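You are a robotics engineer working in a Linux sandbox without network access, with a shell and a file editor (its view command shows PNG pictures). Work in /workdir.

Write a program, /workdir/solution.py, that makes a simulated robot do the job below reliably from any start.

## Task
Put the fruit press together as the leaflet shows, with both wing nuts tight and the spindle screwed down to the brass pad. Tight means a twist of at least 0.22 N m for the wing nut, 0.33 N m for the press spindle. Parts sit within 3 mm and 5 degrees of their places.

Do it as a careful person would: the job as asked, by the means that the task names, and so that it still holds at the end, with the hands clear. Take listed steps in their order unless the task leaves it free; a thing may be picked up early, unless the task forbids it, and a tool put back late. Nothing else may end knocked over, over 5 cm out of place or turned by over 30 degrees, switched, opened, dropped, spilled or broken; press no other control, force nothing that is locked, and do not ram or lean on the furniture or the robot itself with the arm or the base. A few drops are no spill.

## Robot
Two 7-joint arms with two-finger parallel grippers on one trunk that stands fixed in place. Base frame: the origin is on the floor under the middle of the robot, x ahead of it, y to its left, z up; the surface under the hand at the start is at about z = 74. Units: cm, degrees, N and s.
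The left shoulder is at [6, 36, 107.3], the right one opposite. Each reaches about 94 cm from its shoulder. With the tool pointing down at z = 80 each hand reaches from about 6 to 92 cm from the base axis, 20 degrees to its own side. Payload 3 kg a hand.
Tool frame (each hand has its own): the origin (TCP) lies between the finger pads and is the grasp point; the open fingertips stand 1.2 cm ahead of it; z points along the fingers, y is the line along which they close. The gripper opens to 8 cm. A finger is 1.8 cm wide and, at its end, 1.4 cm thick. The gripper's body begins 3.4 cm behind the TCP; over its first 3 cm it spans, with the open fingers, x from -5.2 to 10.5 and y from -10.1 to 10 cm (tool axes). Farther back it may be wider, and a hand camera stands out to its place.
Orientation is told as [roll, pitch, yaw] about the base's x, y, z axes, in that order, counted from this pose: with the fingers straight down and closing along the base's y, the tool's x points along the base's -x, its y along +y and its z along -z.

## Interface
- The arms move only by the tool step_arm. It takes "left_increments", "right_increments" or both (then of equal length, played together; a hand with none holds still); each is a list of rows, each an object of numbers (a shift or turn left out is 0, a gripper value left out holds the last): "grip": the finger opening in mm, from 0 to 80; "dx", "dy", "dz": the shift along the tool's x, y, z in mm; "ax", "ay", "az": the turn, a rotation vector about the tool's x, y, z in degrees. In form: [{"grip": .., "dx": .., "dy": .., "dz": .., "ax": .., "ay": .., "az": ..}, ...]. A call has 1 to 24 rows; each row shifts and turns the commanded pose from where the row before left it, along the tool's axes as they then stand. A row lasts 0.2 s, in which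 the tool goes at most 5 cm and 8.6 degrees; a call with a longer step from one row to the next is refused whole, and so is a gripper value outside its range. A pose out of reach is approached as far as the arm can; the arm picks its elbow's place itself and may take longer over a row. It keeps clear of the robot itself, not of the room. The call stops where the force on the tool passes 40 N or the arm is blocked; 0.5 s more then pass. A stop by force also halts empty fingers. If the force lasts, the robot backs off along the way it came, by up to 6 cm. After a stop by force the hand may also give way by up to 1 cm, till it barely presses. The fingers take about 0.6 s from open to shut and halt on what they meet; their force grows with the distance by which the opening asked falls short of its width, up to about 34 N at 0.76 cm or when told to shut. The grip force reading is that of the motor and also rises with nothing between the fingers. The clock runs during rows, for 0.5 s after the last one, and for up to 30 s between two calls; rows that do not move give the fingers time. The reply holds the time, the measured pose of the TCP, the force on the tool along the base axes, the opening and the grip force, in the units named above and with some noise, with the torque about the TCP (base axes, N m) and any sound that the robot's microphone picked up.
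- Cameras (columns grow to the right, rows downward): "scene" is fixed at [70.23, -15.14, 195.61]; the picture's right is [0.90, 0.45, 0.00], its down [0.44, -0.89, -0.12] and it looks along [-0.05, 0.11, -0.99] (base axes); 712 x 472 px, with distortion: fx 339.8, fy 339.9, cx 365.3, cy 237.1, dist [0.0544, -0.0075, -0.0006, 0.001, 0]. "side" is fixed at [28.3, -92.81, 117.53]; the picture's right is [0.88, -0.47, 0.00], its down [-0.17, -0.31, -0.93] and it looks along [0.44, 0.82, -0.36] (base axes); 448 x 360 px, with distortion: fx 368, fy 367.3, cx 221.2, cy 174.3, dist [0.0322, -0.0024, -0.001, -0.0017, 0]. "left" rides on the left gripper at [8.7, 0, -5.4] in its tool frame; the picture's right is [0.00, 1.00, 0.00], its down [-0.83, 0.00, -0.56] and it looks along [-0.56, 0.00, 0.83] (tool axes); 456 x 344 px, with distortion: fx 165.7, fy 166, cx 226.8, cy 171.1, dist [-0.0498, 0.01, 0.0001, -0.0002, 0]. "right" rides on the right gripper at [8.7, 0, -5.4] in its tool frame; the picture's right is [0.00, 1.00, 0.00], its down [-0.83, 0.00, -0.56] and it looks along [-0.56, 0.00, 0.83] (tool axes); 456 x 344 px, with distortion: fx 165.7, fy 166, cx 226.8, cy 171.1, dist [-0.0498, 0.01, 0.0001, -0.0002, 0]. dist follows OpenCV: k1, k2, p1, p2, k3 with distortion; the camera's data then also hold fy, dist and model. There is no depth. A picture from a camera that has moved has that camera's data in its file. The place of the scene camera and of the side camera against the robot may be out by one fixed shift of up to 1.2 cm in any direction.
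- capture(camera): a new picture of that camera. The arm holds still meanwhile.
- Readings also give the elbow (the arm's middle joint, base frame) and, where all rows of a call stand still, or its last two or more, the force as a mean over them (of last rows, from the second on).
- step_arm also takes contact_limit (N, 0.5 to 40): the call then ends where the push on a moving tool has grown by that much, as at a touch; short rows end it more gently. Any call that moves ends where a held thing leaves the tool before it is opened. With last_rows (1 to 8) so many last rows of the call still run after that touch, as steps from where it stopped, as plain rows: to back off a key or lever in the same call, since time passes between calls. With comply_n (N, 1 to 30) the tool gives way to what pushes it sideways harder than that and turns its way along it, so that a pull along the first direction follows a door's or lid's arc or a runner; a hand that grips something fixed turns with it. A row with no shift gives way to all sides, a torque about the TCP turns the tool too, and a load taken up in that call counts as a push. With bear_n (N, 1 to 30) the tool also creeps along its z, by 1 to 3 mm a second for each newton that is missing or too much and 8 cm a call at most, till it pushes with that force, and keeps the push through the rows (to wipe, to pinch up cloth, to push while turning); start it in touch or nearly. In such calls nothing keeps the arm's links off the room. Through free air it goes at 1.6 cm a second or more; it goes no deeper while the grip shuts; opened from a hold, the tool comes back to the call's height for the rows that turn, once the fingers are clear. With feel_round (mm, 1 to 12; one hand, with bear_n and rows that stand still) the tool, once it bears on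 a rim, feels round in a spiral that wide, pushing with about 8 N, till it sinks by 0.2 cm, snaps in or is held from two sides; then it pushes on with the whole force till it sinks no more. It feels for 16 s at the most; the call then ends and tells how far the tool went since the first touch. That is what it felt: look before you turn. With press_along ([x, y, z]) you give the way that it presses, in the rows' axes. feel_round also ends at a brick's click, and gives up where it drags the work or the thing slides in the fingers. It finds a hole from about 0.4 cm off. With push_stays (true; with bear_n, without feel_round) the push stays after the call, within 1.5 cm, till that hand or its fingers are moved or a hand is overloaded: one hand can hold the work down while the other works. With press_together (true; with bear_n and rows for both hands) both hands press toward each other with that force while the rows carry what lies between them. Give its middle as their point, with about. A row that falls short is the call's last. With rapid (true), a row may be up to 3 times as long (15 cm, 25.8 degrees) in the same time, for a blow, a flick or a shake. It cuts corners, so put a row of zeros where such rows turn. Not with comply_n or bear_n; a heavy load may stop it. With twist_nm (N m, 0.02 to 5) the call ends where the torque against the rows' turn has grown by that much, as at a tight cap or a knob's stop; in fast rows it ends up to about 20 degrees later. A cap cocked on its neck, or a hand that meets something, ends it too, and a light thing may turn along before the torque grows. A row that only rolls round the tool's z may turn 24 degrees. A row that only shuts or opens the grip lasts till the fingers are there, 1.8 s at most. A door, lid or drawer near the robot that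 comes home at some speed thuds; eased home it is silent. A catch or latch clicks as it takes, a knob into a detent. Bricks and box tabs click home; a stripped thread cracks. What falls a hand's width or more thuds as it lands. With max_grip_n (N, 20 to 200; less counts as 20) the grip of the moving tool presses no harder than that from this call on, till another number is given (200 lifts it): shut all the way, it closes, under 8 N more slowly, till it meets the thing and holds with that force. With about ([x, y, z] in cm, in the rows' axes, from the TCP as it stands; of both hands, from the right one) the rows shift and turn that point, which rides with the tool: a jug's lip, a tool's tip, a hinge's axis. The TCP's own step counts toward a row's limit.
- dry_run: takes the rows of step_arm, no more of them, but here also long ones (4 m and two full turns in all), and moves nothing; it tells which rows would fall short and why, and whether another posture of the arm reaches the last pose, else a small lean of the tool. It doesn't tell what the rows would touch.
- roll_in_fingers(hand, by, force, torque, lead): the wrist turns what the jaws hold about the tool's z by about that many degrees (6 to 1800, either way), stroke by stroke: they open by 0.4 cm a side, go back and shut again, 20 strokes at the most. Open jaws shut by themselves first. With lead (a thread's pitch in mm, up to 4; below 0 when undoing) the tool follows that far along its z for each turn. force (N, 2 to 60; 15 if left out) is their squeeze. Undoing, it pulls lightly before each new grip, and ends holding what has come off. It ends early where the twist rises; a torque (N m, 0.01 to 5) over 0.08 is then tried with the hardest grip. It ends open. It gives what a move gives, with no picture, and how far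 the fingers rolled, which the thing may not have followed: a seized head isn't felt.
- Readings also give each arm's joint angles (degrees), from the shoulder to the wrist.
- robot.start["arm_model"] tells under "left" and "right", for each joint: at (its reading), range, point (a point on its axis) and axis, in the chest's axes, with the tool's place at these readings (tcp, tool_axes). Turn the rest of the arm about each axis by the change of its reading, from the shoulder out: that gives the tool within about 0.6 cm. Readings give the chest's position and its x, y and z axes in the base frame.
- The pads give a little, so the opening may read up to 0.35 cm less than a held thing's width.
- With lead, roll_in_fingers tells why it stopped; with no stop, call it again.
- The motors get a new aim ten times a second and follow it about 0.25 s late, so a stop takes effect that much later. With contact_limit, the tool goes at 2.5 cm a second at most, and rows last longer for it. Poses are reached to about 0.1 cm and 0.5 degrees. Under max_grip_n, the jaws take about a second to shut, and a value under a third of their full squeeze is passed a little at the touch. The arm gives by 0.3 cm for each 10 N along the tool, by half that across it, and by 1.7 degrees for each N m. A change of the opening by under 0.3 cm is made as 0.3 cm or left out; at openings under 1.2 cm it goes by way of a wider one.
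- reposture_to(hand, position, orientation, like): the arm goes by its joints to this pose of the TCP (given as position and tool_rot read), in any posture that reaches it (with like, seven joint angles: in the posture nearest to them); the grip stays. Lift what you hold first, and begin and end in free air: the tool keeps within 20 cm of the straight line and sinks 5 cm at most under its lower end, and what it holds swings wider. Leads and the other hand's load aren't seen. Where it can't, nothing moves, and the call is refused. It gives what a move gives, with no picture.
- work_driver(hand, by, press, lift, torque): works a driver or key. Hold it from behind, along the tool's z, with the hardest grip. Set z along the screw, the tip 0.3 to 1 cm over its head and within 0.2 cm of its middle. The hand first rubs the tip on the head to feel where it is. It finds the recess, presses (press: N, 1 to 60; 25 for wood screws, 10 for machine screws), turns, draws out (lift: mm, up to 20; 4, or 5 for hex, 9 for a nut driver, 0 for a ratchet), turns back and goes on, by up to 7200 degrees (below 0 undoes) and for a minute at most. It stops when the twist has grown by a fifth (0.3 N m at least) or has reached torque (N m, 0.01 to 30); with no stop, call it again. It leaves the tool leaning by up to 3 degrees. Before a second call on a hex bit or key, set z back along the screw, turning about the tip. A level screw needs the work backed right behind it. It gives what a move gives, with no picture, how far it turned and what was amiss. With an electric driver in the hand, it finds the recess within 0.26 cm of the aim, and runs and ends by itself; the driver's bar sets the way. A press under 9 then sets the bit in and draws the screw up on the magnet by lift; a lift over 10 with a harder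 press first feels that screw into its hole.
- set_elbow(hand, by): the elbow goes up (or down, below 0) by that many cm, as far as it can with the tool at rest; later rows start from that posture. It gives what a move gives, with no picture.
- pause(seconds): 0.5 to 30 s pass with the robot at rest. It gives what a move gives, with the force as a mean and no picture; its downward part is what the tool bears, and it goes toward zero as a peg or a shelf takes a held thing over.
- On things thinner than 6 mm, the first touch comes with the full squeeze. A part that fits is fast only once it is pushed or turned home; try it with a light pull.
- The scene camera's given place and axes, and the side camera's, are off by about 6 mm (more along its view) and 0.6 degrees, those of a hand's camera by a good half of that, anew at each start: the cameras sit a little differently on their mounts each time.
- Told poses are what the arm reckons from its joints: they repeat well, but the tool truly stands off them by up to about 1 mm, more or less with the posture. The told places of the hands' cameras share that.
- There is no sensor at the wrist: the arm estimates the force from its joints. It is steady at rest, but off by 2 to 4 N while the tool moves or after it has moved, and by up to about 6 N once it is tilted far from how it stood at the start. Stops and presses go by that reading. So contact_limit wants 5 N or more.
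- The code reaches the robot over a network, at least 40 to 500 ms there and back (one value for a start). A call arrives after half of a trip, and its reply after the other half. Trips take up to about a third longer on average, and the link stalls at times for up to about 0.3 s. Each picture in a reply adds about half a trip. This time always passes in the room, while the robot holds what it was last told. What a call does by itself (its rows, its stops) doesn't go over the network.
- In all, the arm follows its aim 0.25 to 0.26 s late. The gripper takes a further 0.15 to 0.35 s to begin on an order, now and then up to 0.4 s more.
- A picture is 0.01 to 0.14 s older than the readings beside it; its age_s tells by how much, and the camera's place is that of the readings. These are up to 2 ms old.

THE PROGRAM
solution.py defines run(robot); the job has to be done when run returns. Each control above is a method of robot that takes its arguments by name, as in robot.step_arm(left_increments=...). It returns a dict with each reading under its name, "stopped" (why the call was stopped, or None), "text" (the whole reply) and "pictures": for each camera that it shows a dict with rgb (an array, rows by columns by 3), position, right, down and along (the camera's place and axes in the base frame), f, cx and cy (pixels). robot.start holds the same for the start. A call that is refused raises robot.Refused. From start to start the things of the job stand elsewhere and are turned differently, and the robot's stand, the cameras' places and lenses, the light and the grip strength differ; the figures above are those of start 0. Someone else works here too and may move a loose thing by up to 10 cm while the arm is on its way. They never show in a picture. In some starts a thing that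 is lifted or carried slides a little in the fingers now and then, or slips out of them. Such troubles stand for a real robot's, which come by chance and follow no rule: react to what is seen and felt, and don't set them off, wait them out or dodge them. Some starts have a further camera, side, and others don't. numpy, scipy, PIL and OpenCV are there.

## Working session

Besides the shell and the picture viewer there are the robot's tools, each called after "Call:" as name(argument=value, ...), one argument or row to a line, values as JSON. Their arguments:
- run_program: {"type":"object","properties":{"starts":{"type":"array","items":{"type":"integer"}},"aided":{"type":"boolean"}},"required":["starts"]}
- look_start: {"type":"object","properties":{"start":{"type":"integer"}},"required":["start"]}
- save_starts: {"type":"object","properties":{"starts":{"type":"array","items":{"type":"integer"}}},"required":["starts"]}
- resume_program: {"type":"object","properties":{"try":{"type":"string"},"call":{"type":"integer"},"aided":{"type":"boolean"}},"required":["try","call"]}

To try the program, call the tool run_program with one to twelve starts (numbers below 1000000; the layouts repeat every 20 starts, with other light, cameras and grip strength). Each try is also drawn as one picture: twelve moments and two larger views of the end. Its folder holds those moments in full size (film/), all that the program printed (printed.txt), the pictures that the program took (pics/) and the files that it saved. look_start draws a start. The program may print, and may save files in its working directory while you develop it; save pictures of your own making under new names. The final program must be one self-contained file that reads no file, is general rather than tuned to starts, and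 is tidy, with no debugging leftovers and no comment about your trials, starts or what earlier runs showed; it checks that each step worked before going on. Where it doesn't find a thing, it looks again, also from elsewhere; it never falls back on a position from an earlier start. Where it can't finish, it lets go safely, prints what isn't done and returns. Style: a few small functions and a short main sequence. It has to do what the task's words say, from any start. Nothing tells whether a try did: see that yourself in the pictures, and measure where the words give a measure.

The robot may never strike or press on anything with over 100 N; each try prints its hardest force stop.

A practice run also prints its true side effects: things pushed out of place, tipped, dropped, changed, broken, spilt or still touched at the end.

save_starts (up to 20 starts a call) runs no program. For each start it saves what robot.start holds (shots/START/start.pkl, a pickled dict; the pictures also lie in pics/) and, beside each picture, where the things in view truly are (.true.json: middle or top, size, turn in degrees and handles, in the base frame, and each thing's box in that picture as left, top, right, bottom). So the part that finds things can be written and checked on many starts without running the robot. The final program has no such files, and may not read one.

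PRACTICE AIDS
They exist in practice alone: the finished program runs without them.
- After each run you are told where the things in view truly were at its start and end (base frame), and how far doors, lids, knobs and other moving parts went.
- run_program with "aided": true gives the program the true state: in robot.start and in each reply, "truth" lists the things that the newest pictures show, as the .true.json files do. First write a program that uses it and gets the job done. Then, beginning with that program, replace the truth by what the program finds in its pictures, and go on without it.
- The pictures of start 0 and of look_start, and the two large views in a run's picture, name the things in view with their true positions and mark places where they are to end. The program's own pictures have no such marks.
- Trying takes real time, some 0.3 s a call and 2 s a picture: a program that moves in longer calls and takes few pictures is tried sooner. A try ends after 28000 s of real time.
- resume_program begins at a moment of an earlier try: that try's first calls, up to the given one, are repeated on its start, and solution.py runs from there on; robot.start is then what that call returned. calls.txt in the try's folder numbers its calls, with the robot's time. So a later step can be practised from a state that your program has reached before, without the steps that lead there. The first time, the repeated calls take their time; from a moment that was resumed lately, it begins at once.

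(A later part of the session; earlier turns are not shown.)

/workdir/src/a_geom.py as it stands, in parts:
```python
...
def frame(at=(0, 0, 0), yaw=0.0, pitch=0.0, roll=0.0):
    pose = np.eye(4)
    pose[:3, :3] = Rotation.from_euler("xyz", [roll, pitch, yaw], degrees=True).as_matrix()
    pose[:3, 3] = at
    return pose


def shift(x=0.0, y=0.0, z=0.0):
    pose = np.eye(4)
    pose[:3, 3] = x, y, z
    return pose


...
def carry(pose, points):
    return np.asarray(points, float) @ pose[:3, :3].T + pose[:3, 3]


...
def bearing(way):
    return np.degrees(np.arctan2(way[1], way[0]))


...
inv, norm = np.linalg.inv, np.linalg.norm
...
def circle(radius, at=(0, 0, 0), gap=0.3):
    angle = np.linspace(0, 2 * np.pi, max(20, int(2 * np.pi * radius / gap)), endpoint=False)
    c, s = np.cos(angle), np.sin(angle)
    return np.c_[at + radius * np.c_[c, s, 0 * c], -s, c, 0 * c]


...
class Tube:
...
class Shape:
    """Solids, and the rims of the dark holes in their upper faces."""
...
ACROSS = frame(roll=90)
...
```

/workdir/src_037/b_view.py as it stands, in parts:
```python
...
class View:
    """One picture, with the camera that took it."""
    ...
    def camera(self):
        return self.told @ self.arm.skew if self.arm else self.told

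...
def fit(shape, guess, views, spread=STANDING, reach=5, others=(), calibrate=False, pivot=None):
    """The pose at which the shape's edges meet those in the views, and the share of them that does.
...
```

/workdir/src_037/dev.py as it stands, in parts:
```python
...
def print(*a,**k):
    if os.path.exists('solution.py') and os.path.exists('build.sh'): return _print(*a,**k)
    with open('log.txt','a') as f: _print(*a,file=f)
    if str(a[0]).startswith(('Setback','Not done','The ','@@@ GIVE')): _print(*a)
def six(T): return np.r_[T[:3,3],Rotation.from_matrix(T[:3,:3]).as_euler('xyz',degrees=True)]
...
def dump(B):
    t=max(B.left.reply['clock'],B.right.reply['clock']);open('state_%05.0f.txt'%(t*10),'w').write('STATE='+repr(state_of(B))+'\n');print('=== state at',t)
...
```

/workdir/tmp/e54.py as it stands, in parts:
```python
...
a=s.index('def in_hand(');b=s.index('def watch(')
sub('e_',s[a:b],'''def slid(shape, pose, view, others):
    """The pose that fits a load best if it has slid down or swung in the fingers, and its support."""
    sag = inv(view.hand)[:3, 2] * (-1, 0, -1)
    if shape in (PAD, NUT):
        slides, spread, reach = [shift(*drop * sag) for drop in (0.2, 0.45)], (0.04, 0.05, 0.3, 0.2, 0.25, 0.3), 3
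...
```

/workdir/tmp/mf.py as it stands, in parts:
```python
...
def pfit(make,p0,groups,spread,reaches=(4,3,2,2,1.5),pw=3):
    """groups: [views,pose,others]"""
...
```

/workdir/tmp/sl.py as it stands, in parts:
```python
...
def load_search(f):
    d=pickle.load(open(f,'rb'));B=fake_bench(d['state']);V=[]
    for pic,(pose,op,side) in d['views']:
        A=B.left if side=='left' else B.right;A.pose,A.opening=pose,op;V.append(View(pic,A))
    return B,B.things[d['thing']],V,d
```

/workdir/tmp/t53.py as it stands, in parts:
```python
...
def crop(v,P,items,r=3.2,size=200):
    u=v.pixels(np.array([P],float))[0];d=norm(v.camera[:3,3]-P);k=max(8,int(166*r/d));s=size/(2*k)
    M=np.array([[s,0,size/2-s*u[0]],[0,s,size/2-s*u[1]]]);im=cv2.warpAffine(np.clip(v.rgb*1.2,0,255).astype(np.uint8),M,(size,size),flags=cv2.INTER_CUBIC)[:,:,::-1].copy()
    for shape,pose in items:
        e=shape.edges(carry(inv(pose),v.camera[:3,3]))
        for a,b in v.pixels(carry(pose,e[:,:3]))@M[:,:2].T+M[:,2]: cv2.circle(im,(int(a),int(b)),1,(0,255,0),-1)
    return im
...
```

```bash
cd /workdir; cat src/f_screw.py src/g_job.py src/dev.py
```

```text
# ---------------------------------------------------------------- threads

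def stroke(hand, axis, angle, lead=0.0, step=22.5):
    """Poses of a hand that turns clockwise about an upright axis and follows a thread."""
    parts = np.linspace(0, angle, 1 + max(1, int(np.ceil(abs(angle) / step))))[1:]
    return [shift(*axis, -lead * part / 360) @ frame(yaw=-part) @ shift(*-axis) @ hand for part in parts]


def wound_back(arm, place):
    """The heading from which the wrist can turn farthest clockwise."""
    return arm.azimuth(place) - 45 * arm.sign + 140


def catch_thread(arm, axis, lead):
    """Presses the load on its thread and turns it in. Tells whether it then holds against a light pull."""
    arm.move(up(arm.aim, -0.18))
    arm.send(arm.rows(stroke(arm.aim, axis, 270, lead, 15)))
    show(arm, "  turned in")  # dev
    turned_in = arm.pose
    arm.move(up(turned_in, 0.55))
    show(arm, "  pulled")  # dev
    holds = arm.pose[2, 3] < turned_in[2, 3] + 0.25
    arm.move(turned_in)
    return holds


def resists(arm, axis):
    """Turns on in small steps. Tells whether the twist rises well over what counts as tight."""
    twists = [0, 0]
    for _ in range(20):
        arm.send(arm.rows(stroke(arm.aim, axis, 2.5)) + [{}, {}])
        twists.append(arm.torque[2])
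        if twists[-1] > 0.95 or np.mean(twists[-3:]) > 0.6 or len(twists) > 7 and np.mean(twists[-6:]) < 0.12:
            break
    print("  twists", np.array(twists[2:]))  # dev
    return twists[-1] > 0.95 or np.mean(twists[-3:]) > 0.6 or np.mean(twists[-6:]) > 0.45


def regrip(arm, axis, height, angle, lift, width):
    """Lets go of the load, turns back by that angle and takes it again. It tries again a little further on if it misses."""
    for angle in (angle, -30, -30):
        end = tool((*axis, height), heading(arm.pose @ DOWN))
        poses = [up(end, lift), *stroke(up(end, lift), axis, -angle)]
        arm.send([{"grip": 52.0}] + arm.rows(poses + [up(poses[-1], -lift)]) + [{}, {"grip": 0.0}])
        if abs(arm.opening - width) < 0.4:
            return
    raise Setback(f"the fingers missed the {arm.load.name}")


def screw_down(arm, axis, lead, heights, lift, expected):
    """Turns the load by half turns until it is tight, gripping it between those heights. Tells how many turns that took."""
    width, last, turned, doubted = arm.opening, wound_back(arm, arm.pose) - 225, 0, False
    for _ in range(int(3 * expected) + 8):
        if arm.angles(arm.pose)[2] < last + 60:
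            regrip(arm, axis, np.clip(arm.aim[2, 3], *heights), 180, lift, width)
        before, angle = arm.pose, arm.angles(arm.aim)[2] - last
        step = 22.5 if turned < 0.6 * expected - 0.5 else 11
        stopped = arm.send(arm.rows(stroke(arm.aim, axis, angle, lead, step)), twist_nm=0.45)
        turned += (arm.angles(before)[2] - arm.angles(arm.pose)[2]) / 360
        show(arm, "  stroke %s %.2f" % (axis, turned))  # dev
        if stopped and resists(arm, axis):
            if turned > 0.7 * expected or doubted:
                return turned
            regrip(arm, axis, np.clip(arm.aim[2, 3], *heights), 0, 0, width)
            doubted = True
        elif not stopped and abs(angle - 180) < 50:
            axis = 0.3 * axis + 0.35 * (before + arm.pose)[:2, 3]
    raise Setback(f"the {arm.load.name} does not get tight")


def fasten(bench, arm, thing, grasps, top, lead, travel, lift):
    """Takes a thing and screws it down by that travel, on the thread that begins at a place on the crossbar."""
    bar = bench.bar
    fetch(bench, arm, thing, grasps, bar, turns(top, 45))
    seat = top @ frame(yaw=wound_back(arm, bar.pose @ top) - heading(bar.pose @ top @ inv(arm.held) @ DOWN))
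    bench.cross(arm, up(bar.pose @ seat, 1) @ inv(arm.held))
    for aside in ASIDE[:8]:
        line_up(bench, arm, bar, seat, 0.9)
        goal = beside(arm, bar.pose @ seat, aside)
        arm.go(up(goal, 0.6) @ inv(arm.held))
        touched = arm.move(up(goal, -0.6) @ inv(arm.held), pace=0.15, contact_limit=6)
        print("  touch at", (arm.pose @ arm.held - goal)[2, 3])  # dev
        if touched and catch_thread(arm, goal[:2, 3], lead):
            break
    else:
        raise Setback(f"the {thing.name} does not catch its thread")
    height, expected = goal[2, 3] + grasps[0].pose[2, 3], travel / lead - 0.75
    turned = screw_down(arm, goal[:2, 3], lead, (height - travel + 0.1, height - 0.2), lift, expected)
    print(f"The {thing.name} is tight at {arm.torque[2]:.2f} N m, after {turned + 0.75:.1f} turns.")
    if turned < 0.4 * expected:
        print("That is sooner than it should be: it may not be all the way down.")
    thing.attach(bar, up(top, -travel) @ frame(yaw=heading(arm.pose @ arm.held) - heading(bar.pose)), 0)
    release(arm, 3.2)
    verify_dev(bench, arm, thing)  # dev


# ---------------------------------------------------------------- the steps of the leaflet

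def seat_ring(bench):
    bench.find(bench.ring)
    sight_rods(bench, bench.left)
    transfer(bench, bench.left, bench.ring, wall_grasps(6.15, 1.5, 2.2), bench.pan, turns(shift(z=FLOOR), 180),
             [ROD_TOP - FLOOR, SHOULDER - FLOOR])


def vacant(bench, base, seats):
    return [seat for seat in seats if all(apart(seat, stave.local) > 1.5 for stave in bench.staves if stave.base is base)]


def move_stave(bench, arm, stave, base, seats):
    grasps = [Grasp(abs(x) + 0.02 * abs(pitch), tool((x, 0, 9.6 + 0.006 * abs(pitch)), yaw, pitch), 1.0, 1.6)
              for x in (0, 0.6, -0.6) for yaw in (0, 180) for pitch in (0, 7, -7, 15, -15, 26, -26, 36)]
    seats = [turn for seat in seats for turn in turns(seat, 180)]
    transfer(bench, arm, stave, grasps, base, seats, [1.6 if base is bench.ring else 2.0])


def seat_stave(bench, stave):
    """Fills the free socket farthest from the left arm; one beyond its reach by way of the right arm."""
    ring, left, right = bench.ring, bench.left, bench.right
    free = vacant(bench, ring, SOCKETS)
    goal = max(free, key=lambda socket: apart(ring.pose @ socket, shift(*left.shoulder)))
    try:
        move_stave(bench, left, stave, ring, [goal])
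    except NoWay:
        shared = [socket for socket in free if right.stretch(ring.pose @ socket @ tool((0, 0, 20))) < -4]
        move_stave(bench, left, stave, ring, shared)
        move_stave(bench, right, stave, ring, [goal])


def seat_hoop(bench):
    transfer(bench, bench.right, bench.hoop, wall_grasps(6.1, 1.45, 2.1), bench.ring, turns(shift(z=9.15), 15), [1.25])


def seat_ram(bench):
    bench.find(bench.ram)
    middle = shift(*np.clip(off_centre(bench, bench.right, bench.ring), -0.12, 0.12)) @ bench.ring.pose
    seats = turns(inv(bench.ring.pose) @ middle, 15)
    transfer(bench, bench.right, bench.ram, top_grasps(10.1, 3.8, 15), bench.ring, seats, [10.9, 2.0])


def centre_ram(bench):
    """The ram has much play in the ring: slides it to the middle if it stands off."""
    arm, ram = bench.right, bench.ram
    for _ in range(3):
        miss = off_centre(bench, arm, ram)
        if norm(miss) < 0.18:
            break
        grasp, middle = choose(bench, arm, ram, top_grasps(9.9, 3.8, 15, (0, 15, -15)), [shift(*miss) @ ram.pose])
        bench.travel(arm, over(grasp.on(ram.pose), 3), grip=5.4)
        arm.go(grasp.on(ram.pose), pace=1)
        arm.grip(0)
        arm.go(shift(*miss) @ arm.aim)
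        ram.put(middle, ram.base)
        release(arm, 1.6)


def seat_pad(bench):
    grasps = top_grasps(2.2, 2.35, 15, (0, 15, -15, 25))
    transfer(bench, bench.right, bench.pad, grasps, bench.ram, turns(shift(z=10.1), 15), [0.7])


def seat_bar(bench):
    bench.find(bench.bar)
    centre_ram(bench)
    transfer(bench, bench.right, bench.bar, top_grasps(1.5, 3.2, 180, (0,), 2.0), bench.pan, turns(shift(z=SHOULDER), 180),
             [ROD_TOP - SHOULDER])


def fasten_nut(bench, nut, rod):
    top = rod @ shift(z=ROD_TOP - SHOULDER)
    arm = bench.right if bench.right.stretch(bench.bar.pose @ top @ tool((0, 0, 6))) < -1 else bench.left
    fasten(bench, arm, nut, top_grasps(1.5, 1.7, 180, (0,), 1.9), top, 0.15, 1.0, 0)


def stand_spindle(bench):
    """Takes the spindle by its shaft and stands it in the block, from where it can be taken by its head."""
    arm, block = bench.right, bench.block
    grasps = [Grasp(cost, frame(yaw=roll) @ inv(LYING) @ tool((2.7, 0, 1.6), 0, pitch), 1.3, 1.6)
              for cost, pitch in ((0, -20), (0.3, -13))
              for roll in ((0,) if bench.spindle.rest is LYING else (0, 20, -20, 180, 160, 200))]
    seat = fetch(bench, arm, bench.spindle, grasps, block, turns(shift(z=0.6), 15))
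    bench.travel(arm, up(block.pose @ seat, 3) @ inv(arm.held) @ shift(z=-7))
    bench.sight(block, [arm.look()], 6, (SPINDLE, arm.pose @ arm.held))
    insert(bench, arm, block, seat, [3.0])


def fasten_spindle(bench):
    arm, spindle, grasps = bench.right, bench.spindle, [Grasp(0, tool((0, 0, 7.9), yaw), 2.35, 2.0) for yaw in (90, 270)]
    bench.find(spindle)
    if not handy(bench, arm, spindle, grasps, spindle.pose, np.inf):
        stand_spindle(bench)
    fasten(bench, arm, spindle, grasps, shift(z=1.2), 0.4, 1.7, 2.0)


# ---------------------------------------------------------------- setbacks

def ways_to_rest(thing):
    """Groups of poses in which a fallen thing may be let go on the table, the best first.
    A squat thing drops upright from a lean, and a nut also from the tip of a wing."""
    def leaning(angle, *yaws):
        poses = [frame(pitch=angle) @ frame(yaw=yaw + half) for yaw in yaws for half in (0, 180)]
        return [up(pose, -carry(pose, thing.shape.skin)[:, 2].min()) for pose in poses]

    groups = {PAD: [leaning(20, 0) + leaning(160, 0), leaning(35, 0) + leaning(145, 0)], STAVE: [leaning(90, 0, 90)],
              NUT: [leaning(25, 90), leaning(90, 0), leaning(90, 10, -10), leaning(90, 90)]}
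    return [[rest, rest @ thing.twin] for rest in thing.rests] + groups.get(thing.shape, [])


def retrieve(bench, thing):
    """Looks for a thing that has fallen and brings it a step nearer to standing on the table.
    What could be mistaken for it is made sure of first."""
    for nut in bench.nuts:
        if thing in bench.nuts and not nut.askew:
            with contextlib.suppress(Setback):
                bench.find(nut)
    if not bench.search(thing) or not thing.askew:
        return
    print("  lies", thing.name, six(thing.pose @ shift(*thing.shape.middle)))  # dev
    movable = [stave for stave in bench.staves if stave.base and bench.ring.base and not bench.hoop.base]
    arms = sorted(bench.arms, key=lambda arm: arm is not bench.nearer(thing))
    for ignored, rest, arm in itertools.product(([], movable), ways_to_rest(thing), arms):
        places = [place for place in bench.free_places(thing, rest)
                  if thing.marks or strain(bench.left, tool(carry(place, STAVE.middle) + (0, 0, 5)), 12) < 0.6]
        try:
            grasp, place = choose(bench, arm, thing, pinches(thing), places, ignored)
        except NoWay:
            continue
        staves = in_the_way(grasp.on(thing.pose), grasp.width + grasp.play, ignored)
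        print("  in the way", len(staves))  # dev
        if staves:
            return clear_away(bench, staves)
        take(bench, arm, thing, grasp)
        return set_down(bench, arm, place)
    raise NoWay(f"no way to pick up the fallen {thing.name}")


def clear_away(bench, staves):
    """Moves staves from the rack to the ring, or from the ring back to the rack."""
    for stave in staves:
        if stave.base is bench.rack:
            seat_stave(bench, stave)
        else:
            move_stave(bench, bench.left, stave, bench.rack, vacant(bench, bench.rack, SLOTS))


def unload(bench, arm):
    """Puts the load on a free place; failing that, lowers it where it is until it touches and lets go."""
    def cost(place):
        hand = place @ inv(arm.held)
        return strain(arm, hand, 16) + crowding(bench, arm, hand, arm.opening + 1.6, thing, place)

    thing = arm.load
    with contextlib.suppress(Setback):
        stuck = arm.move(up(arm.aim, 3), pace=0.5, contact_limit=15)
        place = min(bench.free_places(thing, thing.rests), key=cost, default=None)
        if not stuck and place is not None and cost(place) < np.inf:
            set_down(bench, arm, place)
            thing.askew = True
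    if arm.load:
        thing.lose(arm.pose[:2, 3])
        arm.load = None
        arm.move(up(arm.aim, TABLE + 1.6 - arm.aim[2, 3]), pace=0.5, contact_limit=7)
        thing.lay(arm.pose @ arm.held, askew=True)
        release(arm, 2)


def recover(bench):
    """Frees the hands, and takes no place for granted any more."""
    for arm in bench.arms:
        if arm.busy: snapshot(View(arm.robot.capture(camera=arm.side)["pictures"][arm.side], arm), [], "setback")  # dev
        try:
            if arm.load:
                unload(bench, arm)
            elif arm.busy:
                arm.move(arm.within_reach(up(arm.aim, 3), 0.3), pace=1, grip=min(8, arm.opening + 2))
        except Setback as setback:
            print(f"Setback: {setback}.")
    for thing in bench.things:
        thing.sure = False


# ---------------------------------------------------------------- the job

def steps(bench):
    """What is still to do, first things first."""
    if bench.top is None:
        yield "the survey of the table", Bench.survey
    for arm, thing in ((bench.right, bench.bar), (bench.left, bench.ring)):
        if not arm.calibrated:
            yield f"the check of the {arm.side} camera", Bench.calibrate, arm, thing
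    for thing in bench.things:
        if thing.askew:
            yield f"picking up the {thing.name}", retrieve, thing
    if not bench.ring.base:
        yield "the ring", seat_ring
    for stave in sorted(bench.staves, key=lambda stave: (bool(stave.base), stave.pose[1, 3])):
        if stave.base is not bench.ring:
            yield "the staves", seat_stave, stave
    for thing, step in ((bench.hoop, seat_hoop), (bench.ram, seat_ram), (bench.pad, seat_pad), (bench.bar, seat_bar)):
        if not thing.base:
            yield f"the {thing.name}", step
    nuts = sorted((nut for nut in bench.nuts if not nut.base),
                  key=lambda nut: np.inf if nut.local is None else nut.pose[1, 3] - nut.pose[0, 3])
    rods = [rod for rod in RODS if all(apart(rod, nut.local) > 5 for nut in bench.nuts if nut.base)]
    for nut, rod in zip(nuts, sorted(rods, key=lambda rod: (bench.bar.pose @ rod)[1, 3])):
        yield "the wing nuts", fasten_nut, nut, rod
    if bench.spindle.base is not bench.bar:
        yield "the spindle", fasten_spindle


def run(robot):
    bench, setbacks = Bench(robot), collections.Counter()
    for _ in range(150):
        name, step, *args = next(steps(bench), (None, None))
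        progress = sum(thing.base in (bench.pan, bench.ring, bench.ram, bench.bar) for thing in bench.things)
        if not step or setbacks[progress] >= 10:
            break
        print("#####", step.__name__); bench.left.send([{}]); dump(bench)  # dev
        try:
            step(bench, *args)
        except (Setback, ArithmeticError, ValueError) as setback:
            if not isinstance(setback, Setback): import traceback; print("Setback BUG", traceback.format_exc())  # dev
            print(f"Setback with {name}: {setback}.")
            setbacks[progress] += 1
            recover(bench)
    with contextlib.suppress(Setback):
        bench.park(bench.left if bench.left.busy else bench.right)
    print(f"Not done: {name} and all that follows." if step else "The press is together.")


# ---- development helpers
import pickle, time, os
np.set_printoptions(precision=2, suppress=True, linewidth=200)
_print=print
def print(*a,**k):
    if os.path.exists('solution.py') and os.path.exists('build.sh'): return _print(*a,**k)
    with open('log.txt','a') as f: _print(*a,file=f)
    if str(a[0]).startswith(('Setback','Not done','The ','@@@ GIVE')): _print(*a)
def six(T): return np.r_[T[:3,3],Rotation.from_matrix(T[:3,:3]).as_euler('xyz',degrees=True)]
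def show(A,t=''):
    r=A.reply
    print(t,'t=%.1f'%r['clock'],six(A.pose@DOWN),'F',A.force,'T',A.torque,'open',A.opening,r[A.side+'_finger_force'],(r['stopped'] or '')[:60],
          {k:v for k,v in r.items() if not k.startswith(('left','right','chest')) and k not in('text','pictures','clock','stopped','truth') and not k.startswith('stopped')} or '')
def overlay(view,items,scale=3,crop=True,others=()):
    im=cv2.resize(np.clip(255*(view.rgb/255)**.75,0,255).astype(np.uint8)[:,:,::-1],None,fx=scale,fy=scale,interpolation=cv2.INTER_CUBIC);al=[]
    for shape,pose in items:
        e=shape.edges(carry(inv(pose),view.camera[:3,3]));P=carry(pose,e[:,:3]);P=P[view.shows(P,others)]
        uv=view.pixels(P);al.append(uv)
        for u,v in (uv+.5)*scale-.5: cv2.circle(im,(int(round(u)),int(round(v))),1,(0,255,0),-1)
    uv=np.vstack(al) if al else []
    if crop and len(uv):
        a=np.clip(uv.min(0)-14,0,None).astype(int)*scale;b=(uv.max(0)+14).astype(int)*scale;im=im[a[1]:b[1],a[0]:b[0]]
    return im
def save(name,view,items,**k): cv2.imwrite(name+'.png',overlay(view,items,**k))
def lit(T): return 'np.array(%s)'%np.round(T,6).tolist()
SHOT=itertools.count()
def snapshot(view,items,tag):
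    n=next(SHOT);cv2.imwrite('s%03d_%s.jpg'%(n,tag),overlay(view,items,scale=2,crop=False));print('    [s%03d]'%n)
def state_of(B):
    ix=lambda t:B.things.index(t) if t else None
    L=lambda m:None if m is None else np.asarray(m).tolist()
    return dict(things=[(ix(t.base),L(t.local)) for t in B.things],extra=[(float(t.height),t.depth,t.sure,t.askew,[(ix(b),L(s),d) for b,s,d in t.seats]) for t in B.things],
            arms=[(L(a.skew),ix(a.load),L(a.held),a.busy,a.calibrated) for a in B.arms],top=L(B.top))
def dump(B):
    t=max(B.left.reply['clock'],B.right.reply['clock']);open('state_%05.0f.txt'%(t*10),'w').write('STATE='+repr(state_of(B))+'\n');print('=== state at',t)
def restore(B,S=None):
    S=S or STATE
    if S.get('top') and np.ndim(S['top'])==3 or not S.get('top'):
        S=dict(S);sw=lambda L:L[:7]+[L[8],L[7]]+L[9:];ix={7:8,8:7}
        S['things']=[(ix.get(b,b),l) for b,l in sw(S['things'])];S['extra']=[(*e[:4],[(ix.get(b,b),s,d) for b,s,d in e[4]]) if len(e)>3 else e for e in sw(S['extra'])]
        S['arms']=[(s,ix.get(l,l),*r) for s,l,*r in S['arms']];S['top']=ConvexHull(np.array(S['top'])[:,0]).equations.tolist() if S.get('top') else None
    for t,(b,l) in zip(B.things,S['things']): t.base,t.local=None if b is None else B.things[b],None if l is None else np.array(l)
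    for t,e in zip(B.things,S['extra']):
        t.height,t.depth,t.sure=e[:3]
        if len(e)>3: t.askew,t.seats=e[3],[(B.things[b],np.array(s),d) for b,s,d in e[4]]
    for a,(s,l,h,b,*c) in zip(B.arms,S['arms']): a.skew,a.load,a.held,a.busy,a.calibrated=np.array(s),None if l is None else B.things[l],None if h is None else np.array(h),b,(c or [True])[0]
    B.top=np.array(S['top']) if S.get('top') else None
SEARCH=itertools.count()
def keep_search(B,thing,views,at,score,pose):
    n=next(SEARCH);truth=views[-1].arm.reply.get('truth')
    pickle.dump(dict(state=state_of(B),thing=B.things.index(thing),views=[v.raw for v in views],at=at,truth=truth,pose=pose),open('search_%02d.pkl'%n,'wb'))
    if pose is None: return print('  search',n,'nothing')
    print('  search',n,round(score,2),six(pose@shift(*thing.shape.middle)))
    snapshot(views[-2],[(thing.shape,pose)],'search')
def verify_dev(B,arm,thing):
    view=arm.look();snapshot(view,[(thing.shape,thing.pose)],'screwed')
```

```bash
cd /workdir; cat tmp/sl.py tmp/t53.py tmp/t47.py tmp/t48.py; ls runs/037_start122 | head -80; grep -n "search\|lies\|Setback\|choose" runs/037_start122/log.txt | head -80
```

```text
import sys,pickle,glob; sys.path.insert(0,'/workdir/tmp')
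exec(''.join(open(f).read() for f in sorted(glob.glob('/workdir/src/[a-g]_*.py')))+open('/workdir/src/dev.py').read())
from mont import mont
__all__=[k for k in globals() if not k.startswith("__")]+["FA","survey_views","runviews","state","FakeRobot","fake_bench","load_search","geo"]
class FA:
    def __init__(s,pose,op): s.pose,s.opening,s.skew,s.side=pose,op,np.eye(4),""
def survey_views(f):
    o,s=pickle.load(open(f,'rb')); return [View(p,FA(pose,op)) for _,pose,op,p in o],View(s)
import geo
def runviews(run,side,op=8.0,skew=None):
    A=FA(np.eye(4),op);out=[]
    if skew is not None: A.skew=np.array(skew)
    for f in sorted(glob.glob(f'runs/{run}/pics/*{side}.png'),key=lambda f:int(f.split('/')[-1].split('_')[0])):
        c=geo.loadpic(f);v=View(c);A.pose=v.told@inv(MOUNT);w=View(c,A);w.file=f;out.append(w)
    return out
def state(f):
    d={};exec(open(f).read(),d);return d['STATE']
class FakeRobot:
    class Refused(Exception): pass
    def __init__(s,start=2):
        s.start=pickle.load(open(f'/workdir/shots/{start}/start.pkl','rb'))
    def dry_run(s,**k): return {}
def fake_bench(S,start=2):
    B=Bench(FakeRobot(start));restore(B,S)
    if B.top is None:
        B.outline_top()
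    for a in B.arms:a.busy=False
    return B
def load_search(f):
    d=pickle.load(open(f,'rb'));B=fake_bench(d['state']);V=[]
    for pic,(pose,op,side) in d['views']:
        A=B.left if side=='left' else B.right;A.pose,A.opening=pose,op;V.append(View(pic,A))
    return B,B.things[d['thing']],V,d
from mf import *
sl.print=lambda *a,**k:None
def crop(v,P,items,r=3.2,size=200):
    u=v.pixels(np.array([P],float))[0];d=norm(v.camera[:3,3]-P);k=max(8,int(166*r/d));s=size/(2*k)
    M=np.array([[s,0,size/2-s*u[0]],[0,s,size/2-s*u[1]]]);im=cv2.warpAffine(np.clip(v.rgb*1.2,0,255).astype(np.uint8),M,(size,size),flags=cv2.INTER_CUBIC)[:,:,::-1].copy()
    for shape,pose in items:
        e=shape.edges(carry(inv(pose),v.camera[:3,3]))
        for a,b in v.pixels(carry(pose,e[:,:3]))@M[:,:2].T+M[:,2]: cv2.circle(im,(int(a),int(b)),1,(0,255,0),-1)
    return im
if __name__=='__main__':
    B,th,V,d=load_search('runs/037_start122/search_19.pkl');P=(69.6,9.3,75)
    B,th,V2,d2=load_search('runs/037_start122/search_21.pkl')
    rows=[[crop(v,P,[]) for v in V],[crop(v,P,[(NUT,d['pose'])]) for v in V],[crop(v,P,[(NUT,d2['pose'])]) for v in V]]
    cv2.imwrite('tmp/a.png',np.vstack([np.hstack(r) for r in rows]))
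from mf import *
import time
sl.print=lambda *a,**k:None
names=sys.argv[1].split(',')
for f in sorted(glob.glob('runs/0[23]*/search_*.pkl')):
    if len(sys.argv)>2 and not any(a in f for a in sys.argv[2:]): continue
    try: B,th,V,d=load_search(f)
    except Exception as e: continue
    if th.name not in names: continue
    t=time.time();second=len(V)>3
    pose,score=B.locate(th,V,d['at'],[th.pose] if second else [])
    old=d['pose'];m=lambda p:None if p is None else np.r_[carry(p,th.shape.middle),lean(p)].round(1)
    same=old is not None and pose is not None and norm(m(old)[:3]-m(pose)[:3])<.5 and abs(abs(m(old)[3]-90)-abs(m(pose)[3]-90))<10
    print(f[5:-4],th.name,len(V),m(pose),round(score,2),'' if same else 'WAS %s'%m(old),'%.0fs'%(time.time()-t),flush=True)
from mf import *
import time
f=sorted(glob.glob('runs/035_start16/state_*.txt'))[-1]
B=fake_bench(state(f));B.call=lambda a:None
g=top_grasps(2.2, 2.35, 15, (0, 15, -15, 25))
for k in range(4):
    t=time.time();gr,seat=choose(B,B.right,B.pad,g,[B.ram.pose@s for s in turns(shift(z=10.1),15)]);h=gr.on(B.pad.pose);print(out_of_sight(B,B.pad,over(h,3)),time.time()-t);B.failed_grasps.append(h)
for run in ('034_start112','034_start115'):
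    n=0;bad=0
    for f in sorted(glob.glob(f'runs/{run}/state_*.txt'))[3:6]:
        B=fake_bench(state(f));B.call=lambda a:None
        for s in B.staves:
            for yaw in (0,180):
                for pitch in (0,15,-15):
                    h=s.pose@tool((0,0,9.6),yaw,pitch);n+=1;bad+=out_of_sight(B,s,over(h,3))+out_of_sight(B,s.base,up(over(h,3),6))
    print(run,n,bad)
B,th,V,d=load_search('runs/035_start10/search_17.pkl');B.call=lambda a:None
pose,score=B.locate(th,V,d['at'],[th.pose]);th.settle(pose);print(th.askew,six(th.pose))
B.search=lambda t:True
sl.take=lambda *a:print('take');sl.set_down=lambda *a:print('set down')
t=time.time();retrieve(B,th);print(time.time()-t)
calls.txt
film
film.png
log.txt
pics
printed.txt
s000_search.jpg
s001_search.jpg
s002_search.jpg
s003_search.jpg
s004_search.jpg
s005_search.jpg
s006_search.jpg
s007_search.jpg
s008_search.jpg
s009_lost.jpg
s010_lost.jpg
s011_setback.jpg
s012_lost.jpg
s013_setback.jpg
s014_search.jpg
s015_search.jpg
s016_search.jpg
s017_setback.jpg
s018_search.jpg
s019_search.jpg
s020_setback.jpg
s021_search.jpg
s022_search.jpg
s023_setback.jpg
s024_search.jpg
s025_search.jpg
s026_setback.jpg
s027_search.jpg
s028_search.jpg
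s029_setback.jpg
s030_search.jpg
s031_search.jpg
s032_setback.jpg
s033_search.jpg
s034_search.jpg
s035_setback.jpg
s036_search.jpg
s037_search.jpg
s038_setback.jpg
search_00.pkl
search_01.pkl
search_02.pkl
search_03.pkl
search_04.pkl
search_05.pkl
search_06.pkl
search_07.pkl
search_08.pkl
search_09.pkl
search_10.pkl
search_11.pkl
search_12.pkl
search_13.pkl
search_14.pkl
search_15.pkl
search_16.pkl
search_17.pkl
search_18.pkl
search_19.pkl
search_20.pkl
search_21.pkl
search_22.pkl
search_23.pkl
search_24.pkl
search_25.pkl
solution.py
state_10244.txt
state_12561.txt
state_13322.txt
state_13797.txt
state_15036.txt
state_15941.txt
state_16844.txt
state_17733.txt
57:  search 0 0.56 [ 39.82 -15.85  75.26  79.26 -39.25 -30.13]
113:  search 1 0.3 [ 39.85 -15.83  75.38  78.79 -38.15 -31.6 ]
168:  search 2 0.22 [ 91.05 -26.74  77.62  47.44 -46.95  81.82]
222:  search 3 0.46 [  69.68    9.58   75.17   84.24  -30.7  -153.23]
275:  search 4 0.24 [  26.55    7.38   74.87   90.18   11.74 -152.73]
328:  search 5 0.23 [ 40.39 -15.51  75.16  89.63 -19.8  -28.37]
383:  search 6 0.61 [ 31.63 -42.45  75.51  87.81 -23.81  95.5 ]
437:  search 7 0.46 [ 31.38 -43.54  75.53 102.19 -24.15 -61.21]
493:  search 8 0.11 [  77.97  -13.12   80.35 -117.91  -40.55  -98.56]
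507:choose nut 3.15 [69.31  9.81 76.54  0.    0.    6.41] [ 36.   -28.    76.54   0.     0.    60.  ]
511:Setback with the wing nuts: the nut is not where it was.
520:choose nut 4.55 [69.58  9.4  76.54  0.    0.    0.67] [ 36.   -28.    76.54   0.     0.    60.  ]
523:Setback with the wing nuts: the nut is not where it was.
582:  search 9 0.66 [ 82.47   0.02  76.23 -39.6   62.59 -84.99]
639:  search 10 0.68 [ 69.59   9.22  75.01  90.44  17.96 -37.93]
696:  search 11 0.67 [ 69.61   9.29  75.07  95.5   23.19 -33.85]
698:  lies nut [ 69.61   9.29  75.07  95.5   23.19 -33.85]
699:Setback with picking up the nut: no way to pick up the fallen nut.
758:  search 12 0.62 [  69.47    9.93   75.28   83.24  -20.75 -103.88]
814:  search 13 0.66 [  69.58    9.36   75.7   -13.3    53.47 -150.18]
816:  lies nut [  69.58    9.36   75.7   -13.3    53.47 -150.18]
817:Setback with picking up the nut: no way to pick up the fallen nut.
876:  search 14 0.66 [  69.36    9.95   75.21   90.44  -30.7  -118.35]
930:  search 15 0.67 [ 69.56   9.4   75.68 -25.05 -57.58  52.72]
932:  lies nut [ 69.56   9.4   75.68 -25.05 -57.58  52.72]
933:choose nut 4.3 [  69.42    9.55   76.53   13.94   19.54 -144.07] [ 58.24  27.59  76.81   0.    50.   -60.  ]
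937:Setback with picking up the nut: the left hand did not arrive (stopped in row 4 (left hand): the arm was blocked (forearm on something outside); the commanded pose is now the measured one).
995:  search 16 0.64 [ 69.43  10.02  75.26  86.16 -15.57 -98.8 ]
1049:  search 17 0.68 [ 69.62   9.3   75.04  90.71  25.22 -51.28]
1051:  lies nut [ 69.62   9.3   75.04  90.71  25.22 -51.28]
1052:Setback with picking up the nut: no way to pick up the fallen nut.
1112:  search 18 0.6 [ 69.64   9.32  75.02  81.41  17.1  -41.54]
1168:  search 19 0.69 [ 69.59   9.32  75.08  95.82  22.16 -34.77]
1170:  lies nut [ 69.59   9.32  75.08  95.82  22.16 -34.77]
1171:Setback with picking up the nut: no way to pick up the fallen nut.
1230:  search 20 0.67 [ 69.58   9.28  74.96  88.82  15.68 -40.13]
1284:  search 21 0.68 [ 69.58   9.33  75.8   12.32 -66.52  27.91]
1286:  lies nut [ 69.58   9.33  75.8   12.32 -66.52  27.91]
1287:Setback with picking up the nut: no way to pick up the fallen nut.
1347:  search 22 0.64 [ 69.51   9.3   75.06  95.29  28.43 -55.57]
1402:  search 23 0.68 [  69.57    9.41   75.68   19.95   68.45 -133.59]
1404:  lies nut [  69.57    9.41   75.68   19.95   68.45 -133.59]
1405:Setback with picking up the nut: no way to pick up the fallen nut.
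1465:  search 24 0.64 [  69.45    9.95   75.37   83.52  -16.83 -104.12]
1521:  search 25 0.66 [ 69.57   9.31  75.04  95.62  22.08 -35.15]
1523:  lies nut [ 69.57   9.31  75.04  95.62  22.08 -35.15]
1524:Setback with picking up the nut: no way to pick up the fallen nut.
```

```bash
cd /workdir; cat > tmp/t54.py <<'E'
from t53 import *
P=(69.6,9.3,75)
rows=[]
for n in (10,15,19):
    B,th,V,d=load_search('runs/037_start122/search_%02d.pkl'%n)
    rows.append([crop(v,P,[],size=230) for v in V])
    for v in V:
        e=v.camera[:3,3]-P;print(n,round(norm(e),1),'az',round(bearing(e)),'el',round(np.degrees(np.arcsin(e[2]/norm(e)))), 'right',round(bearing(v.camera[:3,0])))
cv2.imwrite('tmp/a.png',np.vstack([np.hstack(r) for r in rows]))
print(six(B.pan.pose))
E
python3 tmp/t54.py
```

```text
10 29.1 az -142 el 58 right 128
10 29.6 az 150 el 77 right 48
10 35.4 az 28 el 64 right -62
10 40.4 az -23 el 62 right -85
10 33.5 az 21 el 77 right 20
10 33.4 az -82 el 78 right 101
15 29.3 az -143 el 57 right 128
15 29.5 az 151 el 77 right 48
15 35.3 az 27 el 64 right -63
15 20.6 az 14 el 70 right -82
15 22.6 az 113 el 57 right 23
15 25.8 az -170 el 80 right 108
19 29.5 az -142 el 57 right 127
19 29.6 az 151 el 78 right 48
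19 35.4 az 27 el 64 right -62
19 23.0 az 8 el 72 right -82
19 23.4 az 113 el 60 right 23
19 26.5 az -161 el 81 right 108
[52.16 -0.8  74.    0.    0.   89.16]
```

View /workdir/tmp/a.png

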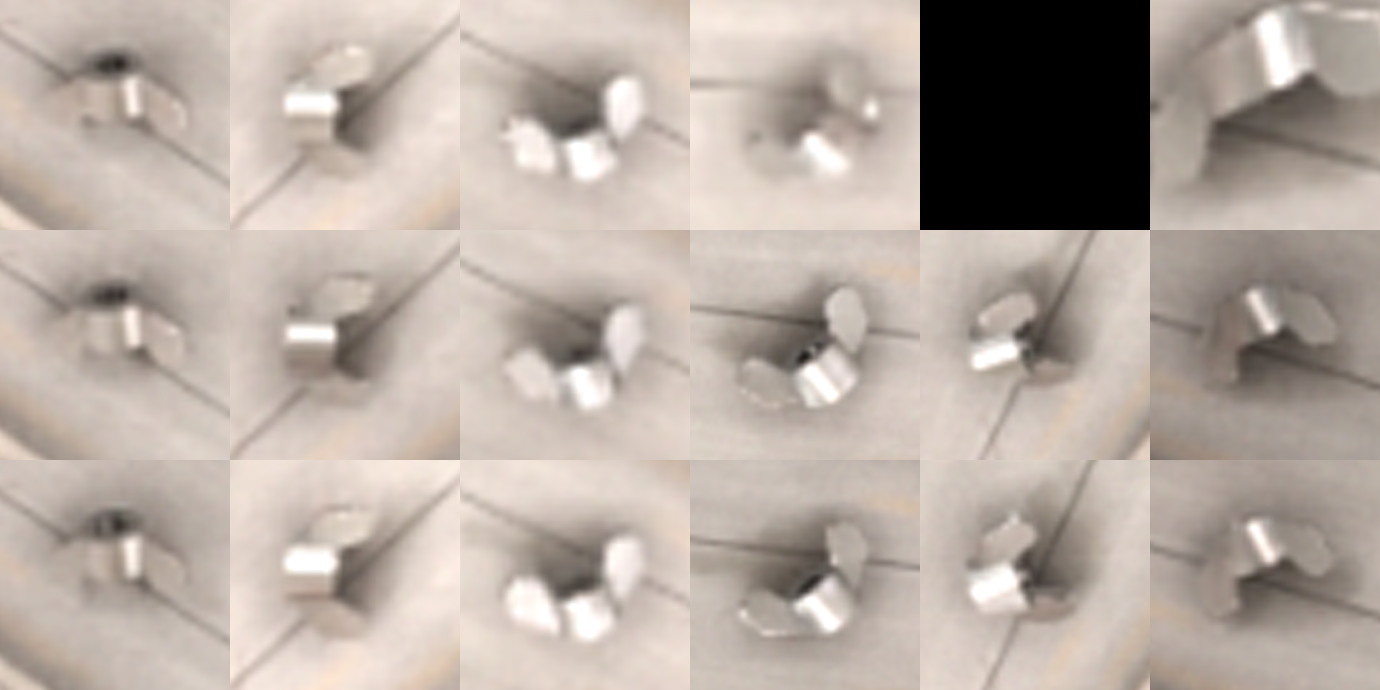

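```bash
cd /workdir; cat tmp/mf.py; cat > tmp/t55.py <<'E'
from t53 import *
def nut(cx=1.44,cz=1.39,a=0.63,b=0.63,tilt=45,t=0.17,r=.88,h=1.2):
    return Shape([Tube(r,(0,h))]+[Tube(b,(-t,t),pose=frame(yaw=y)@frame((cx,0,cz),pitch=-tilt)@np.diag([a/b,1,1,1])@ACROSS) for y in (0,180)],[circle(.41,(0,0,h))])
if __name__=='__main__':
    P=(69.6,9.3,75)
    B,th,V,d=load_search('runs/037_start122/search_19.pkl')
    N=nut(1.45,1.35,.95,.55)
    res=[]
    for yaw in range(110,180,10):
        for pitch in (0,20,-20):
            g=frame((69.5,9.2,74.88),yaw,pitch,90)@shift(z=-.8)
            res.append(fit(N,g,V,(.6,.6,.6,8,8,8),4,(),pivot=g@shift(*N.middle)))
    res.sort(key=lambda r:-r[1])
    for p,s in res[:6]: print(six(p@shift(z=.6)),round(s,2))
    p=res[0][0]
    rows=[[crop(v,P,[],size=230) for v in V],[crop(v,P,[(N,p)],size=230) for v in V]]
    cv2.imwrite('tmp/a.png',np.vstack([np.hstack(r) for r in rows]))
E
python3 tmp/t55.py
```

```text
from sl import *
import sl,json,re,warnings;warnings.simplefilter("ignore")
from scipy.optimize import least_squares
print=sl._print
def load(run):
    """all hand views of a run in order, with skew, time and opening"""
    S=state(sorted(glob.glob(f'runs/{run}/state_*.txt'))[-1]);out=[]
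    for f in sorted(glob.glob(f'runs/{run}/pics/*_left.png')+glob.glob(f'runs/{run}/pics/*_right.png'),key=lambda f:int(f.split('/')[-1].split('_')[0])):
        j=json.load(open(f[:-3]+'json'));out.append((f,j,np.array(S['arms']['right' in f.split('/')[-1]][0])))
    return out
def mk(e,op=8.):
    f,j,sk=e;c=geo.loadpic(f);A=FA(View(c).told@inv(MOUNT),op);A.skew=sk;v=View(c,A);v.file=f;return v
def hand(e):
    j=e[1];T=np.eye(4);T[:3,:3]=np.array([j[k] for k in('right','down','along')]).T;T[:3,3]=j['position'];return T@inv(MOUNT)
def pfit(make,p0,groups,spread,reaches=(4,3,2,2,1.5),pw=3):
    """groups: [views,pose,others]"""
    p=np.array(p0,float);poses=[g[1] for g in groups];sp=np.array(spread,float);fr=np.flatnonzero(sp)
    for r in reaches:
        sh=make(p);M=[[v.match(sh,P,r,g[2]) for v in g[0]] for g,P in zip(groups,poses)]
        # sensitivity of edge points to the parameters: signed distance change
        def res(x,final=False):
            q=x[:len(p)];s2=make(q);out=[]
            for k,(g,P) in enumerate(zip(groups,poses)):
                d=np.zeros(6);d[fr]=x[len(p)+k*len(fr):][:len(fr)];Q=P@nudge(d)
                for v,(pts,nrm,found,w) in zip(g[0],M[k]):
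                    if not len(pts):continue
                    e=s2.edges(carry(inv(Q),v.camera[:3,3]));i=cKDTree(e[:,:3]).query(pts)[1];a=e[i,:3];t=e[i,3:6];a=a+t*((pts-a)*t).sum(1)[:,None]
                    out.append(((v.pixels(carry(Q,a))-found)*nrm).sum(1)*np.sqrt(w))
                out.append(d[fr]/sp[fr])
            return np.concatenate(out+[(q-p0)*pw])
        x0=np.r_[p,np.zeros(len(fr)*len(groups))];e0=res(x0)
        J=np.stack([(res(x0+.02*np.eye(len(x0))[k])-res(x0-.02*np.eye(len(x0))[k]))/.04 for k in range(len(x0))],1);J=np.clip(J,-60,60)
        x=x0+least_squares(lambda d:e0+J@d,0*x0,loss='cauchy',f_scale=.4).x
        for k in range(len(groups)):
            d=np.zeros(6);d[fr]=x[len(p)+k*len(fr):][:len(fr)];poses[k]=poses[k]@nudge(d)
        p=x[:len(p)]
    sh=make(p);print(np.round(p,3).tolist(),[round(fit(sh,P,g[0],np.maximum(sp,0)*.01,2,g[2])[1],2) for g,P in zip(groups,poses)])
    return p,poses
def timed(run):
    """hand views with the robot's time"""
    T=[float(re.search(r'([\d.]+) s',l).group(1)) for l in open(f'runs/{run}/calls.txt') if 'capture' in l]
    E=load(run)[2:];assert len(T)==len(E),(len(T),len(E));return list(zip(T,E))
[ 68.99   8.58  74.93  85.51 -23.49 137.11] 0.6
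[ 68.94   8.67  74.81  83.69 -28.03 138.12] 0.55
[ 69.17   8.5   75.04  84.19 -16.54 141.3 ] 0.53
[ 69.18   8.48  75.05  84.65 -15.6  142.2 ] 0.53
[ 69.23   8.48  75.27  84.32   5.37 146.98] 0.46
[ 69.28   8.45  75.34  85.57   7.91 149.16] 0.46
```

View /workdir/tmp/a.png

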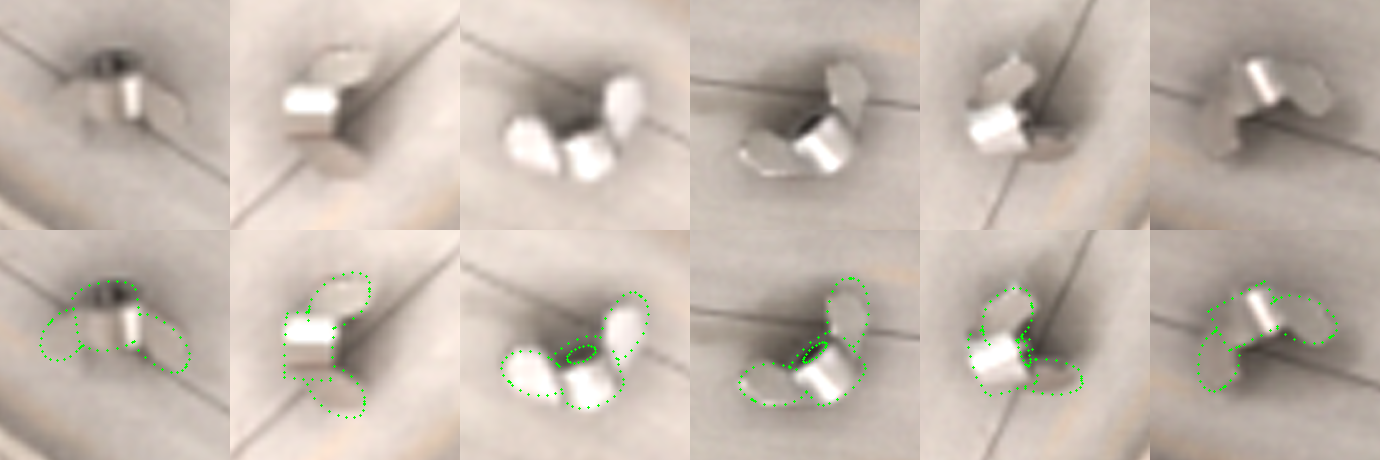

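```bash
cd /workdir; cat > tmp/t56.py <<'E'
from t55 import *
def make(p): return nut(p[0],p[1],p[2],p[3],p[4]*50,p[5],p[6],p[7])
p0=[1.45,1.35,.95,.55,.9,.15,.88,1.2]
g=frame((68.99,8.58,74.93),137.1,-23.5,85.5)@shift(z=-.6)
groups=[]
for n in (15,17,19,21,23,25):
    B,th,V,d=load_search('runs/037_start122/search_%02d.pkl'%n)
    # own copies of arm state are in View.hand
    groups.append([V,g,()])
p,poses=pfit(make,p0,groups,(.5,.5,.5,8,8,8),pw=2)
for q in poses: print(six(q@shift(z=.6)), carry(q,make(p).skin)[:,2].min())
pickle.dump((p,poses),open('tmp/nut_side.pkl','wb'))
P=(69.3,8.9,75)
rows=[[crop(v,P,[(make(p),poses[k])],size=230,r=2.8) for v in groups[k][0]] for k in (0,2)]
cv2.imwrite('tmp/a.png',np.vstack([np.hstack(r) for r in rows]))
E
python3 tmp/t56.py; grep -n "sight nut" runs/036_start1{18,19,21}/log.txt
```

```text
[1.352, 1.337, 0.862, 0.484, 1.354, 0.079, 0.497, 1.117] [np.float64(0.64), np.float64(0.68), np.float64(0.66), np.float64(0.68), np.float64(0.64), np.float64(0.71)]
[ 68.99   8.57  75.28 103.09 -17.03 136.16] 74.36638079140226
[ 68.99   8.56  75.25 101.04 -16.94 136.94] 74.38838217863277
[ 68.95   8.59  75.15  95.39 -16.21 135.78] 74.43042428874213
[ 68.97   8.59  75.3   99.66 -17.14 136.39] 74.46438083950412
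[ 68.97   8.57  75.31 103.24 -16.54 135.26] 74.41244804010964
[ 68.94   8.57  75.29 100.79 -16.95 135.61] 74.43035621841486
runs/036_start118/log.txt:408:  sight nut [-0.08  0.03  0.01  0.    0.   25.08] 0.91
runs/036_start118/log.txt:410:  sight nut [-0.05  0.01 -0.01  0.    0.    0.21] 0.83
runs/036_start118/log.txt:411:  sight nut [ 0.02 -0.04  0.    0.    0.   -0.68] 0.83
runs/036_start118/log.txt:446:  sight nut [-0.02 -0.22 -0.    0.    0.   -6.37] 0.91
runs/036_start118/log.txt:448:  sight nut [-0.06 -0.    0.    0.    0.    1.05] 0.84
runs/036_start118/log.txt:449:  sight nut [ 0.03  0.    0.01  0.    0.   -0.99] 0.89
runs/036_start119/log.txt:432:  sight nut [ -0.17  -0.2   -0.     0.     0.   -16.55] 0.93
runs/036_start119/log.txt:434:  sight nut [-0.05 -0.01  0.01  0.    0.    0.15] 0.61
runs/036_start119/log.txt:435:  sight nut [-0.06  0.    0.    0.    0.    0.05] 0.74
runs/036_start119/log.txt:465:  sight nut [ -0.09  -0.29  -0.     0.     0.   -22.59] 0.8
runs/036_start119/log.txt:468:  sight nut [-0.03  0.03  0.    0.    0.   -0.83] 0.53
runs/036_start119/log.txt:469:  sight nut [-0.08 -0.    0.01  0.    0.    0.29] 0.75
runs/036_start121/log.txt:414:  sight nut [-0.11  0.14  0.    0.    0.   17.35] 0.78
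runs/036_start121/log.txt:416:  sight nut [-0.    0.02  0.    0.    0.    0.18] 0.93
runs/036_start121/log.txt:417:  sight nut [ 0.02  0.01  0.01  0.    0.   -0.39] 0.86
runs/036_start121/log.txt:452:  sight nut [ 0.05  0.15 -0.    0.    0.   -3.36] 0.85
runs/036_start121/log.txt:454:  sight nut [-0.02  0.05  0.01  0.    0.    0.13] 0.76
runs/036_start121/log.txt:455:  sight nut [ 0.02 -0.01  0.01  0.    0.   -0.06] 0.77
```

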